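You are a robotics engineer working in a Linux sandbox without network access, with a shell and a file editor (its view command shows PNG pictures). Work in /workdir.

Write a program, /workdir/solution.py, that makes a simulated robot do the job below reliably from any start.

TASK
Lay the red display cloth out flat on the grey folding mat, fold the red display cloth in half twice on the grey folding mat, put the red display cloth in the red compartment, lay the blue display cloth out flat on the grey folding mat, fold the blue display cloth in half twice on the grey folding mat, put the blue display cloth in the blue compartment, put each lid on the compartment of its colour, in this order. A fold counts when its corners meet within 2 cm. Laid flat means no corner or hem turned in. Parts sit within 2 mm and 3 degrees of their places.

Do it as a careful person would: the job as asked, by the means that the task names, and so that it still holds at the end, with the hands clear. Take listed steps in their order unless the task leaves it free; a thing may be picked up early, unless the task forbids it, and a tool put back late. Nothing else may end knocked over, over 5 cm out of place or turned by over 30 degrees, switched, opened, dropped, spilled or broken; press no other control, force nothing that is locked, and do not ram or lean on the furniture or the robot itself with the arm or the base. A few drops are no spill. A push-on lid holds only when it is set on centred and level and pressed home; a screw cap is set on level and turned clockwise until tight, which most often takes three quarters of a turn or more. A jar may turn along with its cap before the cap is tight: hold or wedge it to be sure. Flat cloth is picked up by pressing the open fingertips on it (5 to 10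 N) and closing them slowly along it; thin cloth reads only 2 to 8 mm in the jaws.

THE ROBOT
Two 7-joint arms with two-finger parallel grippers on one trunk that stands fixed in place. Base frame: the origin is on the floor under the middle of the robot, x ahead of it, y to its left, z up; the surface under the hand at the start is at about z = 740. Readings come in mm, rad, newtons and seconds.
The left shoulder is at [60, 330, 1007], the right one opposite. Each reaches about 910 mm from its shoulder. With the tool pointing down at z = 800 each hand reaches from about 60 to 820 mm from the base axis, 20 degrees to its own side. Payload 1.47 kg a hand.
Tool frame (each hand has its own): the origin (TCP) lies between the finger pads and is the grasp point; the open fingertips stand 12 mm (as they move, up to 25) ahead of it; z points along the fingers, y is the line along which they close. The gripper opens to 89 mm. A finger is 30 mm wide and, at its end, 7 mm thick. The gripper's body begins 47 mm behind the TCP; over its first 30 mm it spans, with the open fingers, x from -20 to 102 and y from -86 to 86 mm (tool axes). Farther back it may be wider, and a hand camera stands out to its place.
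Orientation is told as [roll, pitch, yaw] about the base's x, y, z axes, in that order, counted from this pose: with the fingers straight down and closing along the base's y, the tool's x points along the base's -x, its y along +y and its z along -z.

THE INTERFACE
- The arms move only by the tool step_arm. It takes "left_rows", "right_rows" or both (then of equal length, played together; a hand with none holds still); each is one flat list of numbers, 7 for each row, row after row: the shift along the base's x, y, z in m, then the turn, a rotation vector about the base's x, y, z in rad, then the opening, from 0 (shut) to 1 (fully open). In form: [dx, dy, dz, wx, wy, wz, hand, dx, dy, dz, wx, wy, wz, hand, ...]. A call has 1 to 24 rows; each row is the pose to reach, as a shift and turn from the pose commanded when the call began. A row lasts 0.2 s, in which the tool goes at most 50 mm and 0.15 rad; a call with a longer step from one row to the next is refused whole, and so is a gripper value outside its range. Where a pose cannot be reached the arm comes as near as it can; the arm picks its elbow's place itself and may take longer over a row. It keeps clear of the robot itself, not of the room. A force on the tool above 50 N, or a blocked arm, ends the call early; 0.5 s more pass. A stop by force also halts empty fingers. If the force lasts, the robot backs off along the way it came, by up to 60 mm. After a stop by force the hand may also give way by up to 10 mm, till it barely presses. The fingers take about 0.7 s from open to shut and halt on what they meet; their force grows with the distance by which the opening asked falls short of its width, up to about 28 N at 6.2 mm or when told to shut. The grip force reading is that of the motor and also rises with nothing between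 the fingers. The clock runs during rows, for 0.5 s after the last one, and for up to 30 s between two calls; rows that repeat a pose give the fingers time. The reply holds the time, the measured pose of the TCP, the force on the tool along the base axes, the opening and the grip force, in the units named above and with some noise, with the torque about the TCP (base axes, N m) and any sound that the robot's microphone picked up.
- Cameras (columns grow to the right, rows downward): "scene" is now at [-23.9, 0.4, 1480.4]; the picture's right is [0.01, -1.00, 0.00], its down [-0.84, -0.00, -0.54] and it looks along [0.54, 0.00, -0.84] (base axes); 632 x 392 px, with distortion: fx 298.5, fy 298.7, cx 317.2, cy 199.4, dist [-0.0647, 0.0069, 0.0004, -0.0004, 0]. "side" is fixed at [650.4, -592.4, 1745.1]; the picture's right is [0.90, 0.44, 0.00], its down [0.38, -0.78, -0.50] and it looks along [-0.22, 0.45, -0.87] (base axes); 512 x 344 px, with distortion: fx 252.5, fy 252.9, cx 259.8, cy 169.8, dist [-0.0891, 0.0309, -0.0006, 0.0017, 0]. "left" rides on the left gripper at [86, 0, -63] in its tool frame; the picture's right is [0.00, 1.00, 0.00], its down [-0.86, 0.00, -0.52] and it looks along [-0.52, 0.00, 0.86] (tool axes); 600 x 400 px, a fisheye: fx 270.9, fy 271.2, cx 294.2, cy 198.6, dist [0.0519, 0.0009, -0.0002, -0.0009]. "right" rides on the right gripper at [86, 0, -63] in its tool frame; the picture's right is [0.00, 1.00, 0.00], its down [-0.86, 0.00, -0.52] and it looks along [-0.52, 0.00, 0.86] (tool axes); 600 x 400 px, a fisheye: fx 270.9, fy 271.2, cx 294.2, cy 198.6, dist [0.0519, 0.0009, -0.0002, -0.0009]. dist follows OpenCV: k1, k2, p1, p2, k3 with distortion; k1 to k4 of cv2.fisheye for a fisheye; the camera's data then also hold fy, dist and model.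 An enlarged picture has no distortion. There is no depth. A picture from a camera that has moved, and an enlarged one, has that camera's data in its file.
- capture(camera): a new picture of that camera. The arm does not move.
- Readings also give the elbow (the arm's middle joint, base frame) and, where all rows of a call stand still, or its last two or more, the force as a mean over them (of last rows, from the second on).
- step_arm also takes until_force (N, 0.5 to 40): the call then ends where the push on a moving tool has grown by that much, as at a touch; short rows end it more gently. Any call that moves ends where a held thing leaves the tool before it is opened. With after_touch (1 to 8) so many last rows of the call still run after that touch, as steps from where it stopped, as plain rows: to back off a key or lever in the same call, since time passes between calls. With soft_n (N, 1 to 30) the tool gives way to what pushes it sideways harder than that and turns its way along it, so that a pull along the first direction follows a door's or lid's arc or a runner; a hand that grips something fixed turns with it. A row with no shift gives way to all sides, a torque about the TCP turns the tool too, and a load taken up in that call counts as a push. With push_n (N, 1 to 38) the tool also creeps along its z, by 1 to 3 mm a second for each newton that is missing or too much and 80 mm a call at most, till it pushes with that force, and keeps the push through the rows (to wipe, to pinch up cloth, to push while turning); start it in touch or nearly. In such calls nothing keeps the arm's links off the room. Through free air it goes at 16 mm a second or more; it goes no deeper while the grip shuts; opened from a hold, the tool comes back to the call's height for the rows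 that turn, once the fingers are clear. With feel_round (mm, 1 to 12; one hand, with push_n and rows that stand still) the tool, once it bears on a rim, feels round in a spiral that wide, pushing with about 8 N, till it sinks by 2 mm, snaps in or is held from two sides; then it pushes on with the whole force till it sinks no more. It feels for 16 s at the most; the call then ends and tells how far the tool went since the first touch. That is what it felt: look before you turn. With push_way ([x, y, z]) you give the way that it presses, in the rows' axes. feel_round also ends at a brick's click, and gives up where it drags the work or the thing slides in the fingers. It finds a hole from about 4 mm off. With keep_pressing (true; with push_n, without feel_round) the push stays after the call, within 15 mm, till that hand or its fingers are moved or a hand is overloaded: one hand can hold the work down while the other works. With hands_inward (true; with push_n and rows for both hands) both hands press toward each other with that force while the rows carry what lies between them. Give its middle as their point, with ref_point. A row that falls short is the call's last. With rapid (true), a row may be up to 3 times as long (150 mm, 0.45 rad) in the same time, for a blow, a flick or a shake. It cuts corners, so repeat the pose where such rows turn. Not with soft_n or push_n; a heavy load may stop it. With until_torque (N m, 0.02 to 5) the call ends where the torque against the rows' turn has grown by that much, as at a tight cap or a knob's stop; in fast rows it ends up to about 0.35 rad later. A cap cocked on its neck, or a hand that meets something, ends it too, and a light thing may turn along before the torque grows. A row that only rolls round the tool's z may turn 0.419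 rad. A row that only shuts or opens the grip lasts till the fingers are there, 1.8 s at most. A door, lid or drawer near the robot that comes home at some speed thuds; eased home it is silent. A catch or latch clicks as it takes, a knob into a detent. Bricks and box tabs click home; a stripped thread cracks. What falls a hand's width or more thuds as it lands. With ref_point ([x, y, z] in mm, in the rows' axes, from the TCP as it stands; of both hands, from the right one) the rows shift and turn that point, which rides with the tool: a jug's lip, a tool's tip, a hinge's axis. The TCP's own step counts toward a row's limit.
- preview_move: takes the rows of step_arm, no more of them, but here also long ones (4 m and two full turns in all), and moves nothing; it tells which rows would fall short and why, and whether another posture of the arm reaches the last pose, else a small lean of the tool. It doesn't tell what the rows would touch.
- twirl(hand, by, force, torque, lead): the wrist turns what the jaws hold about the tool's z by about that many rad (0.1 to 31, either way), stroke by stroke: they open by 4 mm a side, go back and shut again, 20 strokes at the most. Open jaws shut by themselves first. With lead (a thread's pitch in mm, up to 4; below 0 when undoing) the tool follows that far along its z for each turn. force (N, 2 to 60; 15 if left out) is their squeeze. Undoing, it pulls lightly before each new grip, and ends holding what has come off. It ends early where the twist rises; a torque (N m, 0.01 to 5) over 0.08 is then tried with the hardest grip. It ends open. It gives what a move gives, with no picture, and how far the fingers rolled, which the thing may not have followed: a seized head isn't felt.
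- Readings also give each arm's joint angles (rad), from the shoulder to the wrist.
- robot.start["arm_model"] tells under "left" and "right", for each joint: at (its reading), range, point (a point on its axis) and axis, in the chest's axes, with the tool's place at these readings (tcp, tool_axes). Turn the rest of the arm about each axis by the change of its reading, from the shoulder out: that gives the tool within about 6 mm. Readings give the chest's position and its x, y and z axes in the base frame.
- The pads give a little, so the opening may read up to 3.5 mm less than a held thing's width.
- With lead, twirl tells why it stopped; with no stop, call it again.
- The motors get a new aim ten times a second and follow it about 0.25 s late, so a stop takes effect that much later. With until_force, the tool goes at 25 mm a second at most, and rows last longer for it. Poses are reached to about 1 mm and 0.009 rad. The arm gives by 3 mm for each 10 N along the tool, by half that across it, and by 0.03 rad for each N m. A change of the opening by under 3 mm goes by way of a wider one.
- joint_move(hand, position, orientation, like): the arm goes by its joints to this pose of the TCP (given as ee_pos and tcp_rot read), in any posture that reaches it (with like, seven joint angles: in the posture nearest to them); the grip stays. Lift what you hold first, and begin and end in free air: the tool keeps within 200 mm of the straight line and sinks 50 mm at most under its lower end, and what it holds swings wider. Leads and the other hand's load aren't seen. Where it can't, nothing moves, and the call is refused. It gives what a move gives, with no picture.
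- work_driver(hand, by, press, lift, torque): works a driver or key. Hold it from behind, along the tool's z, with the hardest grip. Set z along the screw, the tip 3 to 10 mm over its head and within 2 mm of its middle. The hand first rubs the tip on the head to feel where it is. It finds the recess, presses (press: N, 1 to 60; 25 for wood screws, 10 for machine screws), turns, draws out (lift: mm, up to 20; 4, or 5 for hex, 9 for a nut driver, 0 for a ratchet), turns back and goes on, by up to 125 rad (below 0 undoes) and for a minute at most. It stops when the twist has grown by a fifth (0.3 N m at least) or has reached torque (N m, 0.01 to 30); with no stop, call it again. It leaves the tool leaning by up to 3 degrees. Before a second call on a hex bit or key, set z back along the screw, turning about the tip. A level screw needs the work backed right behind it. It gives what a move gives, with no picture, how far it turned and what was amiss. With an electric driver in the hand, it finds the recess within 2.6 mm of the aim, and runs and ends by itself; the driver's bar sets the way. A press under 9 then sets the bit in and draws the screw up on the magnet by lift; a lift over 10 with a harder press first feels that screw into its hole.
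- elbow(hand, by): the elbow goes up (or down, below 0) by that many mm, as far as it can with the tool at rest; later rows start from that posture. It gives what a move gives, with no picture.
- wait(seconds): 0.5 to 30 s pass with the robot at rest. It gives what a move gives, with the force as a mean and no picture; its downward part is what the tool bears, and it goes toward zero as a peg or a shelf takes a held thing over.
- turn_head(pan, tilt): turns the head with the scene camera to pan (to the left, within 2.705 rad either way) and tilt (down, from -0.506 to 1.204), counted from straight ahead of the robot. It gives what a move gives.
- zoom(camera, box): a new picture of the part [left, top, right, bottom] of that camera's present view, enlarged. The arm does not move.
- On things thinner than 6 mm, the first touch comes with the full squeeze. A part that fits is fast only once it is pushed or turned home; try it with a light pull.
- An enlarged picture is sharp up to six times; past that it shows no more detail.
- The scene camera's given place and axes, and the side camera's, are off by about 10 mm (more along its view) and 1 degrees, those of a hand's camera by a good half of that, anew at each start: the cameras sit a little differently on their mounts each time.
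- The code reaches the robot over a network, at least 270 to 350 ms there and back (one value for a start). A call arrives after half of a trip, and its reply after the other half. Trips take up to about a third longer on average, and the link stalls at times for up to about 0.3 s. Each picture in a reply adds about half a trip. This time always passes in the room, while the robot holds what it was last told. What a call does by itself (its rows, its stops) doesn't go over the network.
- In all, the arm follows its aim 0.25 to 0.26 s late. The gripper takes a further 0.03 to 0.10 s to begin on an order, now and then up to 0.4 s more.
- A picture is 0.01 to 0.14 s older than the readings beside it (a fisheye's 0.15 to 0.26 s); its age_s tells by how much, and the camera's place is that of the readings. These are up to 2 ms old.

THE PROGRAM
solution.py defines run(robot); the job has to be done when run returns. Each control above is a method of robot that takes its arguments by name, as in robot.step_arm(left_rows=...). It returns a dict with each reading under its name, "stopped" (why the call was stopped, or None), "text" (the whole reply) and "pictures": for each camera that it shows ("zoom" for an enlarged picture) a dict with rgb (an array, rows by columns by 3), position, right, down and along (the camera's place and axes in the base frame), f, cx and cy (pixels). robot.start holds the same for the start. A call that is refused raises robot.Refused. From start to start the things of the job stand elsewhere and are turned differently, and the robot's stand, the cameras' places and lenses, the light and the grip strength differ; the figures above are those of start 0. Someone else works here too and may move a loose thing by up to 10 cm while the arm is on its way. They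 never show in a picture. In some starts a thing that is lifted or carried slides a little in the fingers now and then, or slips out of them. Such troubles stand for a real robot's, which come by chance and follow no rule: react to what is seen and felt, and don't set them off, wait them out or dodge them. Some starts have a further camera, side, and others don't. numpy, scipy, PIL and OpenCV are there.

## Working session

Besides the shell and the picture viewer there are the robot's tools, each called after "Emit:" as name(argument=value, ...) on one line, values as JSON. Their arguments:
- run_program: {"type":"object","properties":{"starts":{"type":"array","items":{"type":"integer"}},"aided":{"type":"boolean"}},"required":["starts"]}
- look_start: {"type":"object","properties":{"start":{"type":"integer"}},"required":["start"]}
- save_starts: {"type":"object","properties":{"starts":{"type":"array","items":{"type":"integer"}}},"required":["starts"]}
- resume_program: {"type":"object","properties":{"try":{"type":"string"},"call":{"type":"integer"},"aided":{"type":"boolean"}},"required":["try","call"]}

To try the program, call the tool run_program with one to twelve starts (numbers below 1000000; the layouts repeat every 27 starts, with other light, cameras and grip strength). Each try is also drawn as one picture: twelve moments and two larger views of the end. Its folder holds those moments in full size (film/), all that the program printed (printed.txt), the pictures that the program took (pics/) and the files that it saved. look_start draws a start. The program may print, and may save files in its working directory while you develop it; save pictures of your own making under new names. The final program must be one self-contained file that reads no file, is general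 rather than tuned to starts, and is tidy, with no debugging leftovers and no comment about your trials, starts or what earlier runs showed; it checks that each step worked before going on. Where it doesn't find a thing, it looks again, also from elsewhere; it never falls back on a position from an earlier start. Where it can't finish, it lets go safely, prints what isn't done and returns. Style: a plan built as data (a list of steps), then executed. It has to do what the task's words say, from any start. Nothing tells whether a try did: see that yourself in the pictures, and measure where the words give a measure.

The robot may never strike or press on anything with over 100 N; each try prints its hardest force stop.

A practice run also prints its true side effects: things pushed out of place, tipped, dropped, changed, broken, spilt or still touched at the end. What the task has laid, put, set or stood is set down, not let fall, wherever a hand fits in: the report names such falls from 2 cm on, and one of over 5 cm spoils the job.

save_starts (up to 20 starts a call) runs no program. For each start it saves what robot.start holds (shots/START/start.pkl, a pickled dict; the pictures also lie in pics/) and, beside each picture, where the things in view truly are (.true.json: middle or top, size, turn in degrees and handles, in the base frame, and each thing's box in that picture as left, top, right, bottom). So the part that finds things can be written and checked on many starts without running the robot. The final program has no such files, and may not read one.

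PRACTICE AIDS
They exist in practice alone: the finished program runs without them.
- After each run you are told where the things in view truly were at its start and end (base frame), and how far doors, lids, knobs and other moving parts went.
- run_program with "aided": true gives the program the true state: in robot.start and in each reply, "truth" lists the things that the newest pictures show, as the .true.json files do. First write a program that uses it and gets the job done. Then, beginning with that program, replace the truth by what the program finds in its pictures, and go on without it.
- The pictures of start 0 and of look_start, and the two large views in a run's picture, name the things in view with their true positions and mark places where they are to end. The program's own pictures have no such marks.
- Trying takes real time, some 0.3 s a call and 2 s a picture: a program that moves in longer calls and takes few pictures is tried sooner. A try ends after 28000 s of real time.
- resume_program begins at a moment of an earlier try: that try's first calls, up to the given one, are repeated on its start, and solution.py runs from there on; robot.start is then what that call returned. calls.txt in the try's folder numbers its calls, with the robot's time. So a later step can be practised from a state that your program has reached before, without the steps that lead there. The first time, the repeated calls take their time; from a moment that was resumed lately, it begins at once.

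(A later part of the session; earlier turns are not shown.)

```bash
cd /workdir; sed -n 420,600p dev/job.py; cat dev/plan.py
```

```text
                print(f"Trying again: {setback}.")
                self.let_go()
                self.see_cloth(colour, near)
            if not is_ready(self.cloth):
                break
        raise Unfolded(f"the corners of the {colour} cloth do not meet")

    def fold_once(self, colour):
        self.fold(colour, self.halve, ONE_LAYER, Cloth.lies_open, Cloth.lies_halved)

    def fold_again(self, colour):
        self.fold(colour, self.quarter, TWO_LAYERS, Cloth.lies_halved, Cloth.lies_quartered)

    def halve(self, colour, pinch, near_right, far_right, far_left, near_left):
        grips = {hand: self.cloth.side_grip(NEAR, SIDE[hand] * 15, pinch) for hand in HANDS}
        poses = {hand: self.astride(grip, CAMERAS_OUT[hand]) for hand, grip in grips.items()}
        self.fold_over(colour, grips, poses, {"left": (near_left, far_left), "right": (near_right, far_right)}, pinch.depth - 3, FIRST_FOLD)

    def quarter(self, colour, pinch, near_right, far_right, far_left, near_left):
        grip = self.cloth.side_grip(RIGHT, -AT, pinch)
        pose = self.astride(grip, 0)
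        hand = "left" if self.effort("left", grip, pose) == 0 else "right"
        if hand == "right":
            self.arms.travel({"left": self.arms.aside("left", far_left)})
        hem = self.fold_over(colour, {hand: grip}, {hand: pose}, {hand: (far_right, far_left)}, pinch.depth, SECOND_FOLD)[hand]
        along = -across(grip.inward)
        self.smooth_open_corner(hand, hem + AT * along, unit(-along - grip.inward), MAT_Z)

    def press_crease(self, side, places, layers):
        """Runs the two fingers apart along the crease at that side of the cloth, from each of the places on it."""
        arms = self.arms
        for along in places:
            edge = self.cloth.side_grip(side, along)
            xy = edge.xy + 9 * edge.inward
            hand = min(HANDS, key=lambda hand: arms.range_to(hand, self.cloth.middle))
            low = Pose(xy, MAT_Z + 1.2 * layers, self.facing_along(hand, xy, heading(edge.inward)), opening=4)
            if distance(arms.pose[hand].tcp, low.tcp) < 180:
                arms.move({hand: low.shifted(z=32)}, least_rows=3)
            else:
                arms.travel({hand: low.shifted(z=32), OTHER[hand]: arms.aside(OTHER[hand], xy)})
            arms.take_bearings([hand])
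            arms.move(*(({hand: low.but(opening=opening).shifted(z=z)}, rows)
                        for opening, z, rows in ((4, 20, 1), (30, 0.5, 5), (84, 0, 8), (86, -2, 3), (86, 32, 3))))

    def smooth_open_corner(self, hand, corner, inward, floor):
        self.stroke({hand: Grip(corner, inward)}, {hand: self.facing_along(hand, corner, heading(inward) + np.pi / 2)}, 4, 56, floor)

    # Putting away

    def compartment(self, colour):
        return Spot(*self.box.at(COMPARTMENT_AT[colour]), self.box.yaw)

    def carry_packet(self, colour):
        """Takes the folded cloth by its spine and trails it over the box's wall into its compartment."""
        arms, hand, size = self.arms, "right", self.cloth.sides()[:2]
        grip = self.cloth.side_grip(RIGHT, size[0] / 2 + OFF, FOUR_LAYERS)
        self.pinch({hand: grip}, {hand: self.astride(grip, 0)})

        def short_by(behind, z, lean):
            goal = self.compartment(colour)
            return {hand: Pose(goal.at((OFF * (1 - min(behind, 100) / 90), grip.pinch.depth - size[1] / 2 + behind - 9)), BOX_FLOOR + z, goal.yaw, lean * goal.axes[1])}

        arms.move(*(short_by(*station) for station in OVER_THE_WALL[0]), speed=100)
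        if not self.box_stands():
            raise Setback("the box has moved")
        self.check_holding([hand])
        arms.move(*(short_by(*station) for station in OVER_THE_WALL[1]), speed=100)
        self.release([hand], -0.4 * self.box.axes[1], 26)

    def slide(self, hand, xy, shift, z):
        """Draws the top layer along with the shut fingertips."""
        arms = self.arms
        low = Pose(xy, z, arms.pose[hand].facing, opening=4)
        arms.travel({hand: low.shifted(z=30)})
        arms.take_bearings([hand])
        arms.move(({hand: low}, 5), ({hand: low.shifted(shift)}, 4), {hand: low.shifted(shift)}, ({hand: low.shifted(shift, 34)}, 3))

    def stow(self, colour):
        self.press_crease(RIGHT, (-56,), 4)
        self.see_box()
        if not self.see_cloth(colour, self.cloth.middle, 130).lies_quartered():
            raise Unfolded(f"the {colour} cloth is no longer folded")
        self.carry_packet(colour)
        self.cloth_outline.pop(colour)
        self.see_box()

    # Lids

    def see_lid(self, colour):
        for view in self.overviews(self.box.at((0, -200)), "right"):
            lid = find_lid(view, colour, self.box.at((0, -150)), TABLE_Z + LID_THICKNESS)
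            if lid:
                view = self.look_down(lid.xy, 190, "right", 300, self.arms.bearing("right", lid.xy))
                lid = find_lid(view, colour, lid.xy, np.clip(lid.z, TABLE_Z + LID_THICKNESS, BOX_TOP))
            if lid:
                return lid
        raise Setback(f"the {colour} lid is not to be seen")

    def take_lid(self, lid):
        """Grips the lid by its knob, after a last look that it is still there, and lifts it. Returns it as lifted."""
        arms, hand = self.arms, "right"
        high = arms.reachable(hand, Pose(lid.xy, CLEAR_Z + 10, arms.bearing(hand, lid.xy), opening=60))
        arms.travel({hand: high.but(z=lid.z + 35)})
        close = lid.fit(self.eyes.look(hand))
        if close.seen < 0.4 or distance(close.middle, lid.middle) > 12:
            raise Setback(f"the {lid.colour} lid has moved")
        arms.take_bearings([hand])
        grasp = high.but(xy=close.xy, z=close.z + 2.5 + 30 * close.tilt, opening=45)
        self.lid_taken_at = grasp.but(opening=0)
        arms.move(({hand: grasp}, 4), ({hand: grasp.but(opening=18).shifted(z=0.4)}, 4), {hand: self.lid_taken_at})
        if arms.width(hand) < 12:
            raise Setback(f"the {lid.colour} lid's knob was missed")
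        return self.carry_lid(close, close.moved((0, 0, 12), Rotation.identity()), speed=40)

    def carry_lid(self, lid, *goals, **options):
        """Moves the hand so that the lid in it goes through the goals. Returns where the lid then should be."""
        arms, hand = self.arms, "right"
        arms.take_bearings([hand])
        start, waypoints = arms.pose[hand], []
        for goal in goals:
            turn = goal.turn * lid.turn.inv()
            waypoints.append({hand: Pose.of_tool(goal.middle + turn.apply(start.tcp - lid.middle), turn * start.rotation, start.facing, 0)})
        trouble = arms.attempt(*waypoints, **options)
        if arms.width(hand) < 12 or (trouble and "until_force" not in options):
            raise Setback(f"the {lid.colour} lid was not carried: {trouble}")
        end = arms.measured(hand)
        turn = end.rotation * start.rotation.inv()
        return lid.moved(end.tcp + turn.apply(lid.middle - start.tcp) - lid.middle, turn)

    def seat_lid(self, lid):
        """Lines the held lid up just over its compartment and presses it home."""
        def over_seat(height, nudge=(0, 0)):
            yaw = lid.yaw + wrap(self.box.yaw - lid.yaw, np.pi / 2)
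            return Lid.level(lid.colour, Spot(*self.compartment(lid.colour).at(nudge), yaw), SEATED_Z + height)

        for nudge in LID_NUDGES:
            lid = self.carry_lid(lid, lid.moved((0, 0, SEATED_Z + 45 - lid.z), Rotation.identity()), over_seat(45), speed=130)
            if not self.box_stands():
                back = dict(self.arms.pose)
                self.see_box("left")
                self.arms.travel(back)
                lid = self.carry_lid(lid.fit(self.eyes.look("right")), over_seat(45), speed=130)
            goal = over_seat(PLUG_DEPTH + 3, nudge)
            for _ in range(5):
                lid = lid.fit(self.eyes.look("right"))
                if distance(lid.xy, goal.xy) < 0.5 and abs(lid.z - goal.z) < 2 and (goal.turn * lid.turn.inv()).magnitude() < 0.012:
                    break
                lid = self.carry_lid(lid, goal, speed=40)
            lid = self.carry_lid(lid, over_seat(-6, nudge), speed=8, until_force=8).fit(self.eyes.look("right"))
            if lid.z < SEATED_Z + 2 and lid.tilt < 0.02:
                return
        raise Setback(f"the {lid.colour} lid does not go home")

    def lid_is_on(self, colour, view):
        seat = Lid.level(colour, self.compartment(colour), SEATED_Z)
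        lid = seat.fit(view)
        return (lid.seen > 0.7 and distance(lid.xy, seat.xy) < 1.9 and -6 < lid.z - seat.z < 2
                and (lid.turn * seat.turn.inv()).magnitude() < 0.025)

    def put_lid(self, colour):
        if self.lid_is_on(colour, self.see_box()):
            return
        self.seat_lid(self.take_lid(self.see_lid(colour)))
        opened = self.arms.pose["right"].but(opening=45).shifted(z=0.5)
        self.arms.move(({"right": opened}, 4), ({"right": opened.shifted(z=40)}, 3))
        self.lid_taken_at = None
        if not self.lid_is_on(colour, self.see_box()):
            raise Setback(f"the {colour} lid does not sit right")

    def withdraw(self):
        """Lifts the open hands clear of everything."""
        self.arms.attempt(each(self.arms.pose, lambda pose: pose.but(z=max(pose.z, TABLE_Z + 200))))


# ---------------------------------------------------------------- the plan

# back tells how many steps to go back when the cloth has come unfolded.
Step = namedtuple("Step", "words action arguments tries back")

PLAN = [
    Step("find the mat and the box", Job.survey, (), 3, 0),
    *(step for colour in COLOURS for step in (
        Step(f"lay the {colour} cloth out flat on the mat", Job.lay_flat, (colour,), 4, 0),
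        Step(f"fold the {colour} cloth in half", Job.fold_once, (colour,), 6, 1),
        Step(f"fold the {colour} cloth in half again", Job.fold_again, (colour,), 6, 2),
        Step(f"put the {colour} cloth in the {colour} compartment", Job.stow, (colour,), 6, 3))),
    *(Step(f"put the {colour} lid on the {colour} compartment", Job.put_lid, (colour,), 6, 0) for colour in COLOURS),
]


def run(robot):
    job, done, setbacks = Job(robot), 0, Counter()
    while done < len(PLAN) and setbacks[done] < PLAN[done].tries:
        step = PLAN[done]
        try:
            step.action(job, *step.arguments)
            print(f"Done: {step.words}.")
            done += 1
        except (Setback, robot.Refused) as setback:
            print(f"Could not {step.words}: {setback}.")
            job.let_go()
            setbacks[done] += 1
            if isinstance(setback, Unfolded) and setbacks[done] < step.tries:
                done -= step.back
    job.withdraw()
    for step in PLAN[done:]:
        print(f"Not done: {step.words}.")
```

```bash
cd /workdir; cat dev/cloth.py; cat dev/exp9.py; cat dev/spy.py
```

```text
# ---------------------------------------------------------------- reading a cloth's shape

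# A pinch begins with one finger depth mm in from the grip's point and the other margin mm out from it, the first one
# higher by tilt. They meet at the outer finger (meet 0), which draws the top layer along, or at the inner one (meet 1).
Pinch = namedtuple("Pinch", "depth margin meet tilt last_tilt")
HEM, PLEAT = Pinch(24, 8, 0.0, 0.03, 0.04), Pinch(19, 19, 0.5, 0.0, 0.0)
ONE_LAYER, TWO_LAYERS, FOUR_LAYERS = HEM, Pinch(40, 8, 1.0, 0.035, 0.08), Pinch(30, 8, 1.0, 0.03, 0.05)
Grip = namedtuple("Grip", "xy inward pinch", defaults=[HEM])
Tip = namedtuple("Tip", "index xy angle bluntness")
RIGHT, FAR, LEFT, NEAR = range(4)


def deeper(pinch, misses):
    return pinch._replace(depth=pinch.depth + 4 * misses, margin=pinch.margin + 3 * misses)


class Cloth:
    """A cloth as seen from above: its outline, anticlockwise with a point for every mm, and the tips on it."""

    def __init__(self, outline):
        points = gaussian_filter1d(outline, 1.2, axis=0, mode="wrap")
        area = cv2.contourArea(points.astype(np.float32), True)
        points = np.vstack([points, points[:1]])[::1 if area > 0 else -1]
        along = np.r_[0, np.cumsum(np.linalg.norm(np.diff(points, axis=0), axis=1))]
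        self.outline = np.stack([np.interp(np.arange(along[-1]), along, values) for values in points.T], axis=1)
        self.spread = abs(area) / CLOTH_SIDE ** 2
        self.middle, self.yaw = self.outline.mean(axis=0), wrap(enclosing(self.outline)[0].yaw, np.pi / 2)
        coarse, fine = self.angles(0, 14), self.angles(0, 5)
        wide = self.angles(5, 30)
        indices = np.flatnonzero((coarse == minimum_filter1d(coarse, 25, mode="wrap")) & (coarse < 150))
        self.tips = [Tip(k, self.outline[k], wide[k], fine[k]) for k in indices]

    def point(self, index):
        return self.outline[np.asarray(index) % len(self.outline)]

    def angles(self, near, far):
        """The inner angle, in degrees, between the stretches of outline on either side of each point."""
        k = np.arange(len(self.outline))
        ahead, behind = ((self.point(k + way * far) - self.point(k + way * near)) @ [1, 1j] for way in (1, -1))
        return np.degrees(np.angle(behind * ahead.conj()) + 0.6) % 360 - np.degrees(0.6)

    def bulges(self, first, length):
        """How far the outline stands out of, and falls back from, the chord over a stretch of it."""
        points = self.point(first + np.sign(length) * np.arange(abs(length) + 1))
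        inward = (points - points[0]) @ across(unit(points[-1] - points[0])) * np.sign(length)
        return -inward.min(), inward.max()

    def straight_run(self, tip, way):
        return next((run for run in range(20, 260, 4) if max(self.bulges(tip.index + 3 * way, way * run)) > 4), 260)

    def grip(self, tip, way, along=15):
        """A grip on the hem, so far from the tip along the outline (way is 1 or -1)."""
        k = tip.index + way * int(along)
        return Grip(self.point(k), way * across(unit(self.point(k + 16 * way) - self.point(k - 10 * way))))

    def edge_grip(self, xy, inward, pinch):
        """A grip where a finger that comes in along the line through xy meets the cloth."""
        in_line = self.outline[np.abs((self.outline - xy) @ across(inward)) < FINGER_WIDTH / 2]
        return Grip(xy + inward * ((in_line - xy) @ inward).min(), inward, pinch)

    def side_grip(self, side, along, pinch=HEM):
        """A grip on a side of the cloth, so far from its first corner (or back from its second one, below zero)."""
        first, second = np.roll(self.corners(), -side, axis=0)[:2]
        hem = unit(second - first)
        return self.edge_grip((first if along > 0 else second) + along * hem, across(hem), pinch)

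    def extremes(self):
        """The indices of the four outermost points: near right, far right, far left, near left."""
        return [int(np.argmax(self.outline @ towards(self.yaw + np.pi / 4 * k))) for k in (-3, -1, 1, 3)]

    def corners(self):
        """Where the sides would meet at the four outermost points if no corner were bent."""
        return np.array([squared_corner(self.point(k + np.arange(-40, 41)), self.yaw, self.point(k) - self.middle)
                         for k in self.extremes()])

    def sides(self):
        """The lengths of the right, far, left and near side."""
        return np.linalg.norm(np.roll(self.corners(), -1, axis=0) - self.corners(), axis=1)

    def corners_cut(self):
        """How much is missing at each corner."""
        return cdist(self.corners(), self.outline).min(axis=1)

    def lies_open(self):
        return self.spread > 0.95 and self.sides().min() > 0.94 * CLOTH_SIDE

    def lies_flat(self, slack=0.0):
        return (self.spread > 0.99 - slack / 400 and self.sides().min() > CLOTH_SIDE - 4 - slack
                and self.corners_cut().max() < 7 + slack)

    def lies_halved(self):
        return 0.46 < self.spread < 0.58 and (np.abs(self.sides() - [128, 258, 128, 258]) < 14).all()

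    def lies_quartered(self):
        return 0.22 < self.spread < 0.31 and (np.abs(self.sides() - 130) < 16).all()

    def side_pairs(self):
        """Grips for a cloth that lies open. Taken by its far side it is turned over, so tucked-under corners come on top."""
        along = 15 + 1.4 * np.maximum(self.corners_cut() - 4, 0)
        right, far, left, near = ((self.side_grip(side, along[side]), self.side_grip(side, -along[side - 3])) for side in range(4))
        round_the_corner = [(right[1], far[1]), (right[1], left[0])]
        return [far, *round_the_corner, near] if along[1:3].max() > 19 else [far, near, *round_the_corner]

    def triangle_pairs(self, let_go):
        """Grips for a cloth that was held by opposite corners: one of these, and the corner that hung lowest."""
        ends = [min(self.tips, key=lambda tip: distance(tip.xy, xy)) for xy in let_go]
        upward = across(unit(ends[1].xy - ends[0].xy))
        apex = max(self.tips, key=lambda tip: abs((tip.xy - ends[0].xy) @ upward) - 0.3 * tip.angle)
        if distance(ends[0].xy, ends[1].xy) < 1.15 * CLOTH_SIDE or apex.angle > 135 or abs((apex.xy - ends[0].xy) @ upward) < 95:
            return []
        options = []
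        for end in ends:
            way = 1 if (apex.index - end.index) % len(self.outline) < len(self.outline) / 2 else -1
            options += [(100 * (top == way) + 20 * (foot != way) - self.straight_run(apex, -way) / 4 + end.bluntness,
                         (self.grip(end, foot, 22), self.grip(apex, top, 12))) for top, foot in product((1, -1), repeat=2)]
        return [grips for _, grips in sorted(options, key=lambda option: option[0])]

    def hem_pairs(self, let_go):
        """Pairs of grips at what may be the two ends of one hem, the likeliest first."""
        options = []
        for a, b in permutations(self.tips, 2):
            length, span = (b.index - a.index) % len(self.outline), distance(a.xy, b.xy)
            if not 0.74 * CLOTH_SIDE < span < 1.04 * CLOTH_SIDE or length > 1.3 * CLOTH_SIDE:
                continue
            out, back = self.bulges(a.index, length)
            doubt = max(0, 0.96 * CLOTH_SIDE - span) / 25 + max(0, span - CLOTH_SIDE) / 5 + max(0, out - 6) / 10 + max(0, back - 8) / 20
            for tip in (a, b):
                doubt += max(0, tip.angle - 96) / 10 + max(0, 82 - tip.angle) / 40 + max(0, tip.bluntness - 125) / 25
                doubt += 0.4 * any(distance(tip.xy, xy) < 35 for xy in let_go)
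            if doubt < 3:
                options += [(doubt + 0.8 * (first == second), (self.grip(a, first), self.grip(b, second)))
                            for first, second in ((1, -1), (1, 1), (-1, -1))]
        return [grips for _, grips in sorted(options, key=lambda option: option[0])]

    def head_and_tail_pairs(self, let_go):
        """Grips for a cloth that was dragged out by one point. Its tail is a free corner; stretched between the head
        and the hem beside that corner, the cloth keeps just one fold, which leaves a whole hem uncovered."""
        tail = max(self.tips, key=lambda tip: distance(tip.xy, let_go[0]))
        head = max(self.tips, key=lambda tip: distance(tip.xy, tail.xy))
        length = distance(head.xy, tail.xy)
        if length < 1.08 * CLOTH_SIDE:
            return []
        run, way = max((self.straight_run(tail, way), way) for way in (1, -1))
        free = length > 1.22 * CLOTH_SIDE and 65 < tail.angle < 115 and run > 60
        return [(self.grip(head, side, 18), self.grip(tail, way, along))
                for along in (min(run - 28, 58) if free else 15, 30) for side in (-way, way)]

    def single_grips(self, shunned):
        """Grips at the tips, first at those that are most like a free corner and away from the shunned places."""
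        def doubt(tip):
            return (max(tip.angle, 70) + tip.bluntness - 0.3 * distance(tip.xy, self.middle)
                    + 80 * any(distance(tip.xy, xy) < 45 for xy in shunned))

        return [(self.grip(tip, pick((1, -1), key=lambda way: (self.straight_run(tip, way), way)), along),)
                for along, pick in ((17, max), (17, min), (55, max)) for tip in sorted(self.tips, key=doubt)]
V2={'a55':55,'a70':70}
V3={'low':(0,OVER_THE_WALL),'lean':(0,(((185,41,.8),),((145,68,.85),(45,68,.85),(5,42,.3),(0,10,0)))),
    'hang':(0,(((215,95,0),(200,165,0)),((100,165,0),(97,110,0),(70,68,0),(15,34,0),(0,10,0)))),'off':(22,OVER_THE_WALL)}
V4={'firm':2.5,'light':6}
def run(robot):
    r=Spy(robot,1560);k=[r.id,r.id//4,r.id]
    def pick(i,V,by=1):
        k[i]+=by;v=list(V)[k[i]%len(V)];_looks[-1]['variant']=v;print('   VARIANT',v);return V[v]
    def again(j,c):
        global AT
        AT=pick(1,V2);j.fold_again(c)
    def put(j,c):
        global OFF,OVER_THE_WALL
        OFF,OVER_THE_WALL=pick(2,V3,2);j.stow(c);g=j.compartment(c)
        j.look_down(g.xy,130,'right',330,0.0,g.axes.sum(axis=0)*30);snap(j,'top')
        j.slide('right',g.at((35,22)),np.array([-4,11])@g.axes,BOX_FLOOR+pick(0,V4));snap(j,'smooth')
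        j.look_down(g.xy,130,'right',330,0.0,g.axes.sum(axis=0)*30)
    _after(Job,'fold_over',lambda j,res,*a:snap(j,'fold%d'%a[-1].layers))
    _after(Job,'press_crease',lambda j,res,*a:snap(j,'iron'))
    _after(Job,'release',lambda j,res,*a:_sys._getframe(3).f_code.co_name=='_new' and _sys._getframe(4).f_code.co_name=='quarter' and snap(j,'rel'))
    PLAN[:]=[s._replace(action={'fold_again':again,'stow':put}.get(s.action.__name__,s.action)) for s in PLAN[:-2]]
    try: _run(r)
    except BaseException: print(_tb.format_exc()[-400:])

# ---------------- development harness ----------------
import time as _time, pickle as _pickle, os as _os, traceback as _tb, sys as _sys
cv2.setNumThreads(1);np.set_printoptions(precision=2,suppress=True,linewidth=200)
import signal as _signal, threading as _threading, builtins as _builtins
class Watchdog(BaseException): pass
def _alarm(*a): raise Watchdog()
_log=open('log.txt','w')
def print(*a,**k): _builtins.print(*a,file=_log,flush=True)
class Spy:
    def __init__(s,robot,limit=900):
        _signal.signal(_signal.SIGALRM,_alarm);_signal.alarm(limit)
        t=_threading.Timer(limit+90,lambda:_os._exit(3));t.daemon=True;t.start()
        s._r=robot;s.start=robot.start;s.Refused=robot.Refused;s.n=0;s.truth={};s.t0=_time.time();s.last=robot.start;s._truth(robot.start);s.job=None
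        try: s.id=int(_os.getcwd().split('start')[-1].split('_')[0])
        except Exception: s.id=0
    def _truth(s,o):
        t=o.get('truth',[])
        if isinstance(t,dict): t=t['things']
        for x in t: s.truth[x['name']]=x
        return t
    def __getattr__(s,name):
        def f(**k):
            try: o=getattr(s._r,name)(**k);s.n+=1
            except s.Refused as e: print('   REFUSED',name,e);raise
            opts={a:(round(b,2) if isinstance(b,float) else b) for a,b in k.items() if not a.endswith('_rows') and a not in('box','position','orientation','like')}
            fr=_sys._getframe(1);who=[]
            while fr and len(who)<2:
                if isinstance(fr.f_locals.get('self'),Job) and not fr.f_code.co_name.startswith(('<','_')): who.append(fr.f_code.co_name)
                fr=fr.f_back
            who='<'.join(who)
            line='#%d %s %s%s r%.0f t%s'%(s.n,who,'' if name=='step_arm' else name,list(opts.values()) or '',_time.time()-s.t0,o.get('time_s',''))
            if 'left_ee_pos' in o:
                s.last=o
                for h in('left','right'):
                    if h+'_rows' in k or k.get('hand')==h:
                        line+=' | %s n%d %s F%s w%.1f g%.0f j%.1f,%.1f,%.1f,%.1f'%(h[0].upper(),len(k.get(h+'_rows',[]))//7,o[h+'_ee_pos'],[round(x) for x in o[h+'_ft_force']],o[h+'_grip_width'],o[h+'_grasp_force'],o[h+'_joint angles'][2],*o[h+'_joint angles'][4:])
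                ex=[l for l in o['text'].split('\n') if not l.startswith(('left_','right_','chest','head','time_s','left joints','right joints'))]
                if ex: line+=' !! '+' / '.join(ex)
            print(line.replace(', ',','))
            if o.get('pictures'):
                tr=s._truth(o)
                for c,p in o['pictures'].items():
                    cam=k.get('camera','scene');j=s.job
                    cv2.imwrite('p%03d.png'%s.n,p['rgb'][:,:,::-1],[cv2.IMWRITE_PNG_COMPRESSION,1])
                    _pickle.dump(dict(pic={a:b for a,b in p.items() if a!='rgb'},cam=cam,who=who,truth=tr,mount=j and j.eyes.mount[cam],gains=j and j.eyes.gains[cam],mat=j and j.mat and j.mat.numbers(),box=j and j.box and j.box.numbers(),
                                      reading={a:b for a,b in s.last.items() if a not in('pictures','truth','text')}),open('p%03d.pkl'%s.n,'wb'))
            return o
        return f
def _after(cls,name,fn):
    old=getattr(cls,name)
    def _new(self,*a,**k):
        r=old(self,*a,**k)
        try: fn(self,r,*a)
        except Exception: print(_tb.format_exc())
        return r
    setattr(cls,name,_new)
_looks=[]
def _save(): _pickle.dump(_looks,open('looks.pkl','wb'))
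def _cl(self,c,colour,*a):
    t=self.robot.truth.get(colour+' display cloth',{});_looks.append(dict(n=self.robot.n,colour=colour,outline=c.outline,truth=t,grips={},step=_sys._getframe(2).f_code.co_name));_save()
    print('   CLOTH',colour,'spread %.2f'%c.spread,'sides',c.sides().round(),'cut',c.corners_cut().round(),'TRUE',t.get('lies_open'),t.get('top_z'),np.array(t.get('own_corners',[]),int).tolist())
_after(Job,'see_cloth',_cl)
_old_pinch=Job.pinch
def _pinch(self,grips,poses,*a,**k):
    if _looks: _looks[-1]['grips']={h:tuple(g[:2]) for h,g in grips.items()};_save()
    try: return _old_pinch(self,grips,poses,*a,**k)
    finally:
        if _looks: _looks[-1]['widths']={h:self.arms.width(h) for h in grips};_save()
Job.pinch=_pinch
def _rel(self,name,key,spot):
    t=self.robot.truth.get(name)
    return (spot.xy.round(1),round(np.degrees(spot.yaw),1)) if not t else ('err',(spot.xy-t[key][:2]).round(1),round(np.degrees(wrap(spot.yaw-np.radians(t['yaw']),np.pi/2)),1))
_after(Eyes,'calibrate',lambda self,r,*a:print('   CAL',*_rel(self,'grey folding mat','top',r[0]),np.round(r[1],2),{c:(m*[1,1,1,1e3,1e3,1e3]).round(1).tolist() for c,m in self.mount.items()}))
_after(Job,'survey',lambda self,r,*a:print('   HEIGHT',self.arms.height_error))
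_after(Job,'see_box',lambda self,r,*a:print('   BOX',*_rel(self,'cloth box','centre',self.box)))
_after(Job,'see_lid',lambda self,r,c,*a:print('   LID',*_rel(self,c+' box lid','centre',r)))
def _lf(self,r,*a):
    t=_spy[0].truth.get(self.colour+' box lid')
    if _sys._getframe(2).f_code.co_name!='find_lid': print('   LIDFIT',r.middle.round(1),'tilt %.1f seen %.2f'%(np.degrees(r.tilt),r.seen),t and ('err',(r.middle-t['centre']+[0,0,4]).round(1),round(float(np.degrees(wrap(r.yaw-np.radians(t['yaw']),np.pi/2))),1),t['tilt']))
_spy=[]
_after(Lid,'fit',_lf)
_after(Job,'__init__',lambda self,r,robot:_spy.append(robot))
_after(Block,'fit',lambda self,r,v,s,*a:_sys._getframe(2).f_code.co_name in('box_stands','see_box') and print('   BOXFIT',(r[0].numbers()-s.numbers()).round(2),round(r[1],2)))
_after(Job,'__init__',lambda self,r,robot:setattr(robot,'job',self))
_old_fc=find_corner
def find_corner(view,colour,near,*a):
    p=_old_fc(view,colour,near,*a);t=_spy[0].truth.get(colour+' display cloth',{})
    print('   CORNER',near.round(),p.round(),'TRUE',np.array(t.get('own_corners',[]),int).tolist());return p
def trace(*names):
    def after(self,res,*a):
        fr=_sys._getframe(1)
        while fr and fr.f_code.co_name not in names: fr=fr.f_back
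        if not fr: return
        r=self.robot;h=min(HANDS,key=lambda h:self.pose[h].z);o=r._r.zoom(camera=h,box=[134,50,454,370]);r._truth(o);r.k=vars(r).get('k',0)+1
        cv2.imwrite('t%03d.png'%r.k,o['pictures']['zoom']['rgb'][:,:,::-1])
        print('   TRACE%d'%r.k,fr.f_code.co_name[:4],*('%s%d,%d,%d w%.1f'%(h[0],*m.xy,m.z-MAT_Z,m.opening) for h in HANDS for m in[self.measured(h)] if m.z<930),'|',*('%d,%d,%d'%(x,y,z-MAT_Z) for x,y,z in r.truth[(_looks[-1]['colour'])+' display cloth']['own_corners']))
    _after(Arms,'play',after)
def _kind(name,k):
    old=getattr(Cloth,name)
    def _new(self,*a):
        r=old(self,*a)
        for g in r: _kinds[id(g[0].xy)]=(k,g)
        return r
    setattr(Cloth,name,_new)
_kinds={}
for _n,_k in(('side_pairs','S'),('triangle_pairs','t'),('hem_pairs','h'),('head_and_tail_pairs','d'),('single_grips','s')): _kind(_n,_k)
def _fts(self,r,*a): _looks[-1]['kind']=[_kinds[id(g.xy)][0] for g in r[0].values() if id(g.xy) in _kinds][0]
_after(Job,'first_to_suit',_fts)
def _flat(self,r,*a): _looks[-1]['flat']=True;_save()
_after(Job,'lay_flat',_flat)
def snap(j,tag):
    r=j.robot;h=min(HANDS,key=lambda h:j.arms.pose[h].z);r.zoom(camera=h,box=[134,50,454,370]);t=r.truth[_looks[-1]['colour']+' display cloth']
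    print('   SNAP',(tag,r.n,_looks[-1]['colour'],t['own_corners'],t['top_z'],j.arms.width(h)))
def _run(robot,run=run):
    PLAN[:]=[s._replace(action=getattr(Job,s.action.__name__,s.action)) for s in PLAN];run(robot)
```

```bash
cd /workdir; cat dev/vision.py
```

```text
# ---------------------------------------------------------------- seeing

class Spot:
    """A place on the table with a direction."""

    def __init__(self, x, y, yaw):
        self.xy, self.yaw = np.array([x, y], float), float(yaw)
        self.axes = np.array([towards(yaw), across(towards(yaw))])

    def at(self, local):
        return self.xy + np.asarray(local, float) @ self.axes

    def local(self, xy):
        return (xy - self.xy) @ self.axes.T

    def numbers(self):
        return np.array([*self.xy, self.yaw])


def ring(xy, radius, z=TABLE_Z):
    return np.array([[*(xy + radius * towards(angle)), z] for angle in np.arange(12) * np.pi / 6])


def lifted(xy, z):
    xy = np.asarray(xy, float)
    return np.concatenate([xy, np.broadcast_to(z, xy.shape[:-1])[..., None]], axis=-1)


class View:
    """A picture with its camera. mount corrects the camera's place (a shift and a turn), gains its colour cast."""

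    def __init__(self, picture, mount=np.zeros(6), gains=np.ones(3)):
        self.picture, self.gains = picture, gains
        axes = np.array([picture["right"], picture["down"], picture["along"]])
        self.position = picture["position"] + mount[:3] @ axes
        self.axes = Rotation.from_rotvec(mount[3:]).as_matrix() @ axes
        self.focal = np.array([picture["f"], picture.get("fy", picture["f"])])
        self.centre = np.array([picture["cx"], picture["cy"]])
        self.fisheye = picture.get("model") == "fisheye"
        self.distortion = np.array(picture.get("dist", np.zeros(5)), float)

    def pixels(self, points):
        seen = (points - self.position) @ self.axes.T
        flat = seen[..., :2] / np.maximum(seen[..., 2:], 1.0)
        radius = np.linalg.norm(flat, axis=-1, keepdims=True) + 1e-9
        if self.fisheye:
            angle = np.arctan(radius)
            bent = flat / radius * angle * np.polyval([*self.distortion[::-1], 1], angle ** 2)
        else:
            k1, k2, p1, p2, k3 = self.distortion
            square = np.minimum(radius, 1.6) ** 2
            bent = flat * (np.polyval([k3, k2, k1, 1], square) + 2 * flat @ [[p2], [p1]]) + square * [p2, p1]
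        return bent * self.focal + self.centre

    def colours(self, points):
        """The colours seen at a grid of points; black outside the picture."""
        pixels = np.clip(self.pixels(points), -9, 9999).astype(np.float32)
        return Colours(cv2.remap(self.picture["rgb"].astype(np.float32), pixels, None, cv2.INTER_LINEAR) * self.gains)

    def relative_to(self, middle, turn):
        """The same view, told in the frame of a thing that stands at the middle with that turn."""
        view = copy(self)
        view.position, view.axes = turn.inv().apply(self.position - middle), turn.inv().apply(self.axes)
        return view

    def rays(self, points):
        return (points - self.position) @ self.axes.T

    def hits(self, rays, z):
        """Where rays given in the camera's axes meet the level z."""
        ways = rays @ self.axes
        return self.position[:2] + ways[:, :2] * ((z - self.position[2]) / ways[:, 2])[:, None]


class Colours:
    """Colour ratios, which hardly depend on the light, and the materials they stand for."""

    def __init__(self, rgb):
        red, green, blue = np.moveaxis(np.log(rgb + 4), -1, 0)
        self.rgb = rgb
        self.lit = rgb.max(axis=-1) > 28
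        self.greenness = green - (red + blue) / 2
        self.warmth = red - green
        self.tint = {"red": red - green, "blue": blue - red}
        self.shows = {"red": self.lit & (red - green > 0.36) & (blue - green > -0.08),
                      "blue": self.lit & (blue - red > 0.32) & (blue - green > 0.16)}
        self.wood = self.lit & (red - green > -0.06) & (blue - green < -0.05) & (red - blue > 0.06)
        self.table = self.lit & (self.greenness > 0.07) & (red - green < -0.02) & (blue - green < 0.0)
        self.grey = self.lit & ~self.table & (np.abs(red - green) < 0.17) & (np.abs(blue - green) < 0.17)


class TopView:
    """A view redrawn from straight above, true to scale at the level z."""

    def __init__(self, view, middle, half, z, grain):
        steps = np.arange(-half, half, grain)
        self.grain = grain
        self.xy = np.stack(np.meshgrid(middle[0] + steps, middle[1] + steps), axis=-1)
        self.colours = view.colours(lifted(self.xy, z))

    def disc(self, radius):
        return cv2.getStructuringElement(cv2.MORPH_ELLIPSE, (2 * max(round(radius / self.grain), 1) + 1,) * 2)

    def patches(self, colour, least_area=4000):
        """The patches of a colour, each as its outline and the mask of a band round it."""
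        mask = cv2.medianBlur(self.colours.shows[colour].astype(np.uint8), 3)
        for contour in cv2.findContours(mask, cv2.RETR_EXTERNAL, cv2.CHAIN_APPROX_NONE)[0]:
            if cv2.contourArea(contour) * self.grain ** 2 >= least_area:
                filled = cv2.drawContours(np.zeros_like(mask), [contour], 0, 1, cv2.FILLED)
                band = cv2.dilate(filled, self.disc(10)) > cv2.dilate(filled, self.disc(3))
                yield self.xy[contour[::-1, 0, 1], contour[::-1, 0, 0]], band


def enclosing(outline):
    """The smallest rectangle round the points: its spot and its sides."""
    middle, sides, degrees = cv2.minAreaRect(outline.astype(np.float32))
    return Spot(*middle, np.radians(degrees)), np.array(sides)


class Edges:
    """Points measured on the outline of an upright block that is expected at a spot."""

    def __init__(self, view, spot, block, reach):
        self.view = view
        offsets = np.linspace(-reach - 3, reach + 3, int(4 * reach) + 13)
        found, self.tried = [], 0
        for normal, out, places in block.sides():
            z = block.foot if spot.local(view.position[:2]) @ normal > out else block.top
            grid = ((places[:, None] + np.arange(-4, 5))[..., None, None] * across(normal)
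                    + (out + offsets)[:, None] * normal)
            colours = view.colours(lifted(spot.at(grid), z).reshape(-1, len(offsets), 3))
            profiles = block.outward_rise(colours).reshape(grid.shape[:3]).mean(axis=1)
            slopes = gaussian_filter1d(profiles, 2.5, axis=1, order=1, mode="nearest")
            lit = colours.lit.reshape(grid.shape[:3]).all(axis=1)
            self.tried += len(places)
            for place, profile, slope, visible in zip(places, profiles, slopes, lit):
                k = 6 + np.argmax(slope[6:-6])
                bend = 2 * slope[k] - slope[k - 1] - slope[k + 1]
                if visible[k - 6:k + 7].all() and profile[k + 6] - profile[k - 6] > block.contrast and bend > 0:
                    offset = offsets[k] + 0.25 * np.clip((slope[k + 1] - slope[k - 1]) / bend, -2, 2)
                    point = lifted(spot.at(place * across(normal) + (out + offset) * normal), z)
                    found.append([*view.rays(point), z, *normal, out])
        found = np.reshape(found, (-1, 7))
        self.rays, self.z, self.normals, self.distances = found[:, :3], found[:, 3], found[:, 4:6], found[:, 6]

    def misses(self, spot, view=None):
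        """How far outside the outline each point lies if the block stands at the spot."""
        points = spot.local((view or self.view).hits(self.rays, self.z))
        return (points * self.normals).sum(axis=1) - self.distances


class Block:
    """An upright rectangular thing, and the colour measure that rises on crossing its outline outward."""

    def __init__(self, size, foot, top, outward_rise, contrast):
        self.size, self.foot, self.top = np.array(size, float), foot, top
        self.outward_rise, self.contrast = outward_rise, contrast

    def sides(self):
        for normal in np.array([[1.0, 0], [0, 1], [-1, 0], [0, -1]]):
            half = abs(across(normal) @ self.size) / 2 - 12
            yield normal, abs(normal @ self.size) / 2, np.linspace(-half, half, int(half / 5))

    def fit(self, view, spot, reaches=(20, 8, 3)):
        """The spot that suits the view best, and the share of the outline that is seen there."""
        for reach in reaches:
            edges = Edges(view, spot, self, reach)
            if len(edges.z) < 12:
                return spot, 0.0
            first = np.array([*spot.numbers(), 0.0])
            best = least_squares(lambda v: np.r_[edges.misses(Spot(*v[:3])) - v[3], (v - first) * [.01, .01, 1, .5]],
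                                 first, loss="cauchy", f_scale=reach / 5, x_scale=[1, 1, 0.01, 1]).x
            spot = Spot(*best[:3])
        return spot, np.sum(np.abs(edges.misses(spot) - np.clip(best[3], -1.5, 1.5)) < 1.5) / edges.tried


MAT = Block(MAT_SIZE, MAT_Z, MAT_Z, lambda colours: colours.greenness.clip(-0.05, 0.25), 0.04)
BOX = Block(BOX_SIZE, TABLE_Z, BOX_TOP, lambda colours: -colours.warmth.clip(-0.25, 0.3), 0.08)


def lid_inlay(colour):
    return Block((INLAY_SIDE, INLAY_SIDE), 0, 0, lambda colours: -colours.tint[colour], 0.3)


def find_mat(view):
    """The grey rectangle that has green table all round it."""
    top = TopView(view, (600, 0), 700, MAT_Z, 5)
    table = top.colours.table.astype(np.float32)
    grey = top.colours.grey.astype(np.float32)
    cells = np.stack(np.meshgrid(*[np.arange(-300, 301, top.grain)] * 2), axis=-1)
    options = []
    for yaw in np.radians(np.arange(-42, 43, 6)):
        beyond = (np.abs(Spot(0, 0, yaw).local(cells)) - MAT.size / 2).max(axis=-1)
        inside, border = ((beyond > -40) & (beyond < 0)).astype(np.float32), ((beyond > 0) & (beyond < 25)).astype(np.float32)
        score = cv2.filter2D(grey, -1, inside / inside.sum()) * cv2.filter2D(table, -1, border / border.sum())
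        options.append((score.max(), *top.xy.reshape(-1, 2)[score.argmax()], yaw))
    spot, seen = MAT.fit(view, Spot(*max(options)[1:]), (25, 12))
    return spot if max(options)[0] > 0.3 else None


def framed_squares(top, colour):
    """The spots of the patches that have wood round them: lids and compartments."""
    for outline, band in top.patches(colour):
        spot, sides = enclosing(outline)
        if top.colours.wood[band].mean() > 0.35 and 70 < sides.min() and sides.max() < 230:
            yield spot


def find_box(view, near):
    top = TopView(view, near, 520, BOX_FLOOR + 15, 2)
    options = []
    for red, blue in product(*(framed_squares(top, colour) for colour in COLOURS)):
        if abs(np.linalg.norm(blue.xy - red.xy) - BOX_SIZE[0] / 2) < 40:
            options.append(BOX.fit(view, Spot(*(red.xy + blue.xy) / 2, heading(blue.xy - red.xy)), (28, 14, 7, 3)))
    return max(options, key=lambda option: option[1], default=(None, 0.0))


class Lid:
    """A lid in space: the middle of its top and its turn."""

    def __init__(self, colour, middle, turn, seen=0.0):
        self.colour, self.middle, self.turn, self.seen = colour, middle, turn, seen
        self.xy, self.z, self.yaw = middle[:2], middle[2], heading(turn.apply([1, 0, 0]))
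        self.tilt = np.arccos(min(turn.apply([0, 0, 1])[2], 1.0))

    @staticmethod
    def level(colour, spot, z):
        return Lid(colour, lifted(spot.xy, z), Rotation.from_euler("z", spot.yaw))

    def moved(self, shift, turn):
        return Lid(self.colour, self.middle + shift, turn * self.turn, self.seen)

    def fit(self, view, reaches=(12, 7, 4, 3)):
        """The lid as the view shows it, going by the edge of its coloured inlay."""
        lid, origin = self, Spot(0, 0, 0)

        def misses(change):
            return edges.misses(origin, view.relative_to(lid.middle + change[:3], Rotation.from_rotvec(change[3:]) * lid.turn))

        for reach in reaches:
            edges = Edges(view.relative_to(lid.middle, lid.turn), origin, lid_inlay(self.colour), reach)
            if len(edges.z) < 12:
                return Lid(self.colour, self.middle, self.turn)
            spread = np.repeat([30.0, 0.3], 3)
            change = least_squares(lambda v: np.r_[misses(v), v / spread], np.zeros(6),
                                   loss="cauchy", f_scale=reach / 5, x_scale=spread, max_nfev=30).x
            seen = np.sum(np.abs(misses(change)) < 1.5) / edges.tried
            lid = Lid(self.colour, lid.middle + change[:3], Rotation.from_rotvec(change[3:]) * lid.turn, seen)
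        return lid


def find_lid(view, colour, near, z):
    """The lid of that colour, which is told from a compartment by its knob, or None."""
    lids = []
    for spot in framed_squares(TopView(view, near, 450, z, 2), colour):
        lid = Lid.level(colour, spot, z).fit(view)
        knob = view.colours(ring(lid.xy, 4, lid.z + 10)[None])
        if lid.seen > 0.5 and knob.shows[colour].mean() < 0.5:
            lids.append(lid)
    return max(lids, key=lambda lid: lid.seen, default=None)


def find_cloth(view, colour, near, half, grain, box):
    """The outline of the patch of that colour nearest to the place that lies on the table and is not framed by wood."""
    top = TopView(view, near, half, MAT_Z + 1, grain)
    for z in (TABLE_Z, BOX_TOP):
        in_sight = top.xy + (view.position[:2] - top.xy) * (z - MAT_Z) / (view.position[2] - MAT_Z)
        top.colours.shows[colour] &= (np.abs(box.local(in_sight)) > BOX.size / 2).any(axis=-1)
    ground, wood = top.colours.table | top.colours.grey, top.colours.wood
    options = [(distance(outline.mean(axis=0), near) + 900 * wood[band].mean(), outline)
               for outline, band in top.patches(colour) if wood[band].mean() < 0.5 and ground[band].mean() > 0.33]
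    return min(options, key=lambda option: option[0], default=(0, None))[1]


def squared_corner(points, yaw, outward):
    """The corner, on the outward side, of the rectangle with that yaw round the points."""
    axes = np.array([axis * np.sign(axis @ outward) for axis in Spot(0, 0, yaw).axes])
    return (points @ axes.T).max(axis=0) @ axes


def find_corner(view, colour, near, yaw, outward):
    """The squared corner of the cloth that lies close to the place."""
    outlines = [outline for outline, _ in TopView(view, near, 45, MAT_Z + 1, 1).patches(colour, 200)]
    if not outlines:
        raise Setback(f"a corner of the {colour} cloth is not where it was")
    return squared_corner(np.vstack(outlines), yaw, outward)


class Eyes:
    """Takes pictures and knows how each camera really sits."""

    def __init__(self, robot, arms):
        self.robot, self.arms = robot, arms
        self.full = dict(robot.start["pictures"])
        self.mount = {camera: np.zeros(6) for camera in self.full}
        self.gains = {camera: np.ones(3) for camera in self.full}

    def look(self, camera, points=None):
        """A new view from the camera, enlarged round the points if any are given."""
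        if points is None:
            picture = self.full[camera] = self.robot.capture(camera=camera)["pictures"][camera]
        else:
            picture = self.robot.zoom(camera=camera, box=self.box_round(camera, points))["pictures"]["zoom"]
        return View(picture, self.mount[camera], self.gains[camera])

    def box_round(self, camera, points):
        picture = dict(self.full[camera])
        if camera in HANDS:
            tcp, turn = self.arms.tool_frame(camera)
            picture.update(zip(("right", "down", "along"), turn.apply(CAMERA_AXES)), position=tcp + turn.apply(CAMERA_AT))
        pixels = View(picture, self.mount[camera]).pixels(points)
        size = np.array(picture["rgb"].shape[1::-1])
        low = np.clip(pixels.min(axis=0), 0, size - 40)
        return [int(number) for number in (*low, *np.clip(pixels.max(axis=0), low + 40, size))]

    def calibrate(self, pictures, mat):
        """Fits the cameras' mounts and the mat's spot to (camera, picture) pairs. Returns the spot and each share seen."""
        cameras = sorted({camera for camera, _ in pictures})
        spread = np.concatenate([np.repeat([6.0, 0.01], 3) * (1 if camera in HANDS else 2) for camera in cameras])
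        numbers = np.concatenate([mat.numbers(), *(self.mount[camera] for camera in cameras)])

        def views(numbers):
            mounts = dict(zip(cameras, numbers[3:].reshape(-1, 6)))
            return [View(picture, mounts[camera]) for camera, picture in pictures]

        def misses(numbers, edges):
            return [seen.misses(Spot(*numbers[:3]), view) for seen, view in zip(edges, views(numbers))]

        for reaches in ((30, 18), (8,), (4,), (3,)):
            edges = [Edges(view, MAT.fit(view, Spot(*numbers[:3]), reaches)[0], MAT, reaches[-1]) for view in views(numbers)]
            numbers = least_squares(lambda v: np.concatenate([*misses(v, edges), 0.5 * v[3:] / spread]), numbers,
                                    loss="soft_l1", f_scale=reaches[-1] / 6, x_scale=np.r_[5, 5, 0.01, spread], max_nfev=40).x
        mat = Spot(*numbers[:3])
        self.mount.update(zip(cameras, numbers[3:].reshape(-1, 6)))
        for (camera, _), view in zip(pictures, views(numbers)):
            grey = np.median(TopView(view, mat.xy, 140, MAT_Z, 5).colours.rgb.reshape(-1, 3), axis=0) + 1
            self.gains[camera] = grey.mean() / grey
        return mat, [np.sum(np.abs(miss) < 1.5) / seen.tried for miss, seen in zip(misses(numbers, edges), edges)]
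```

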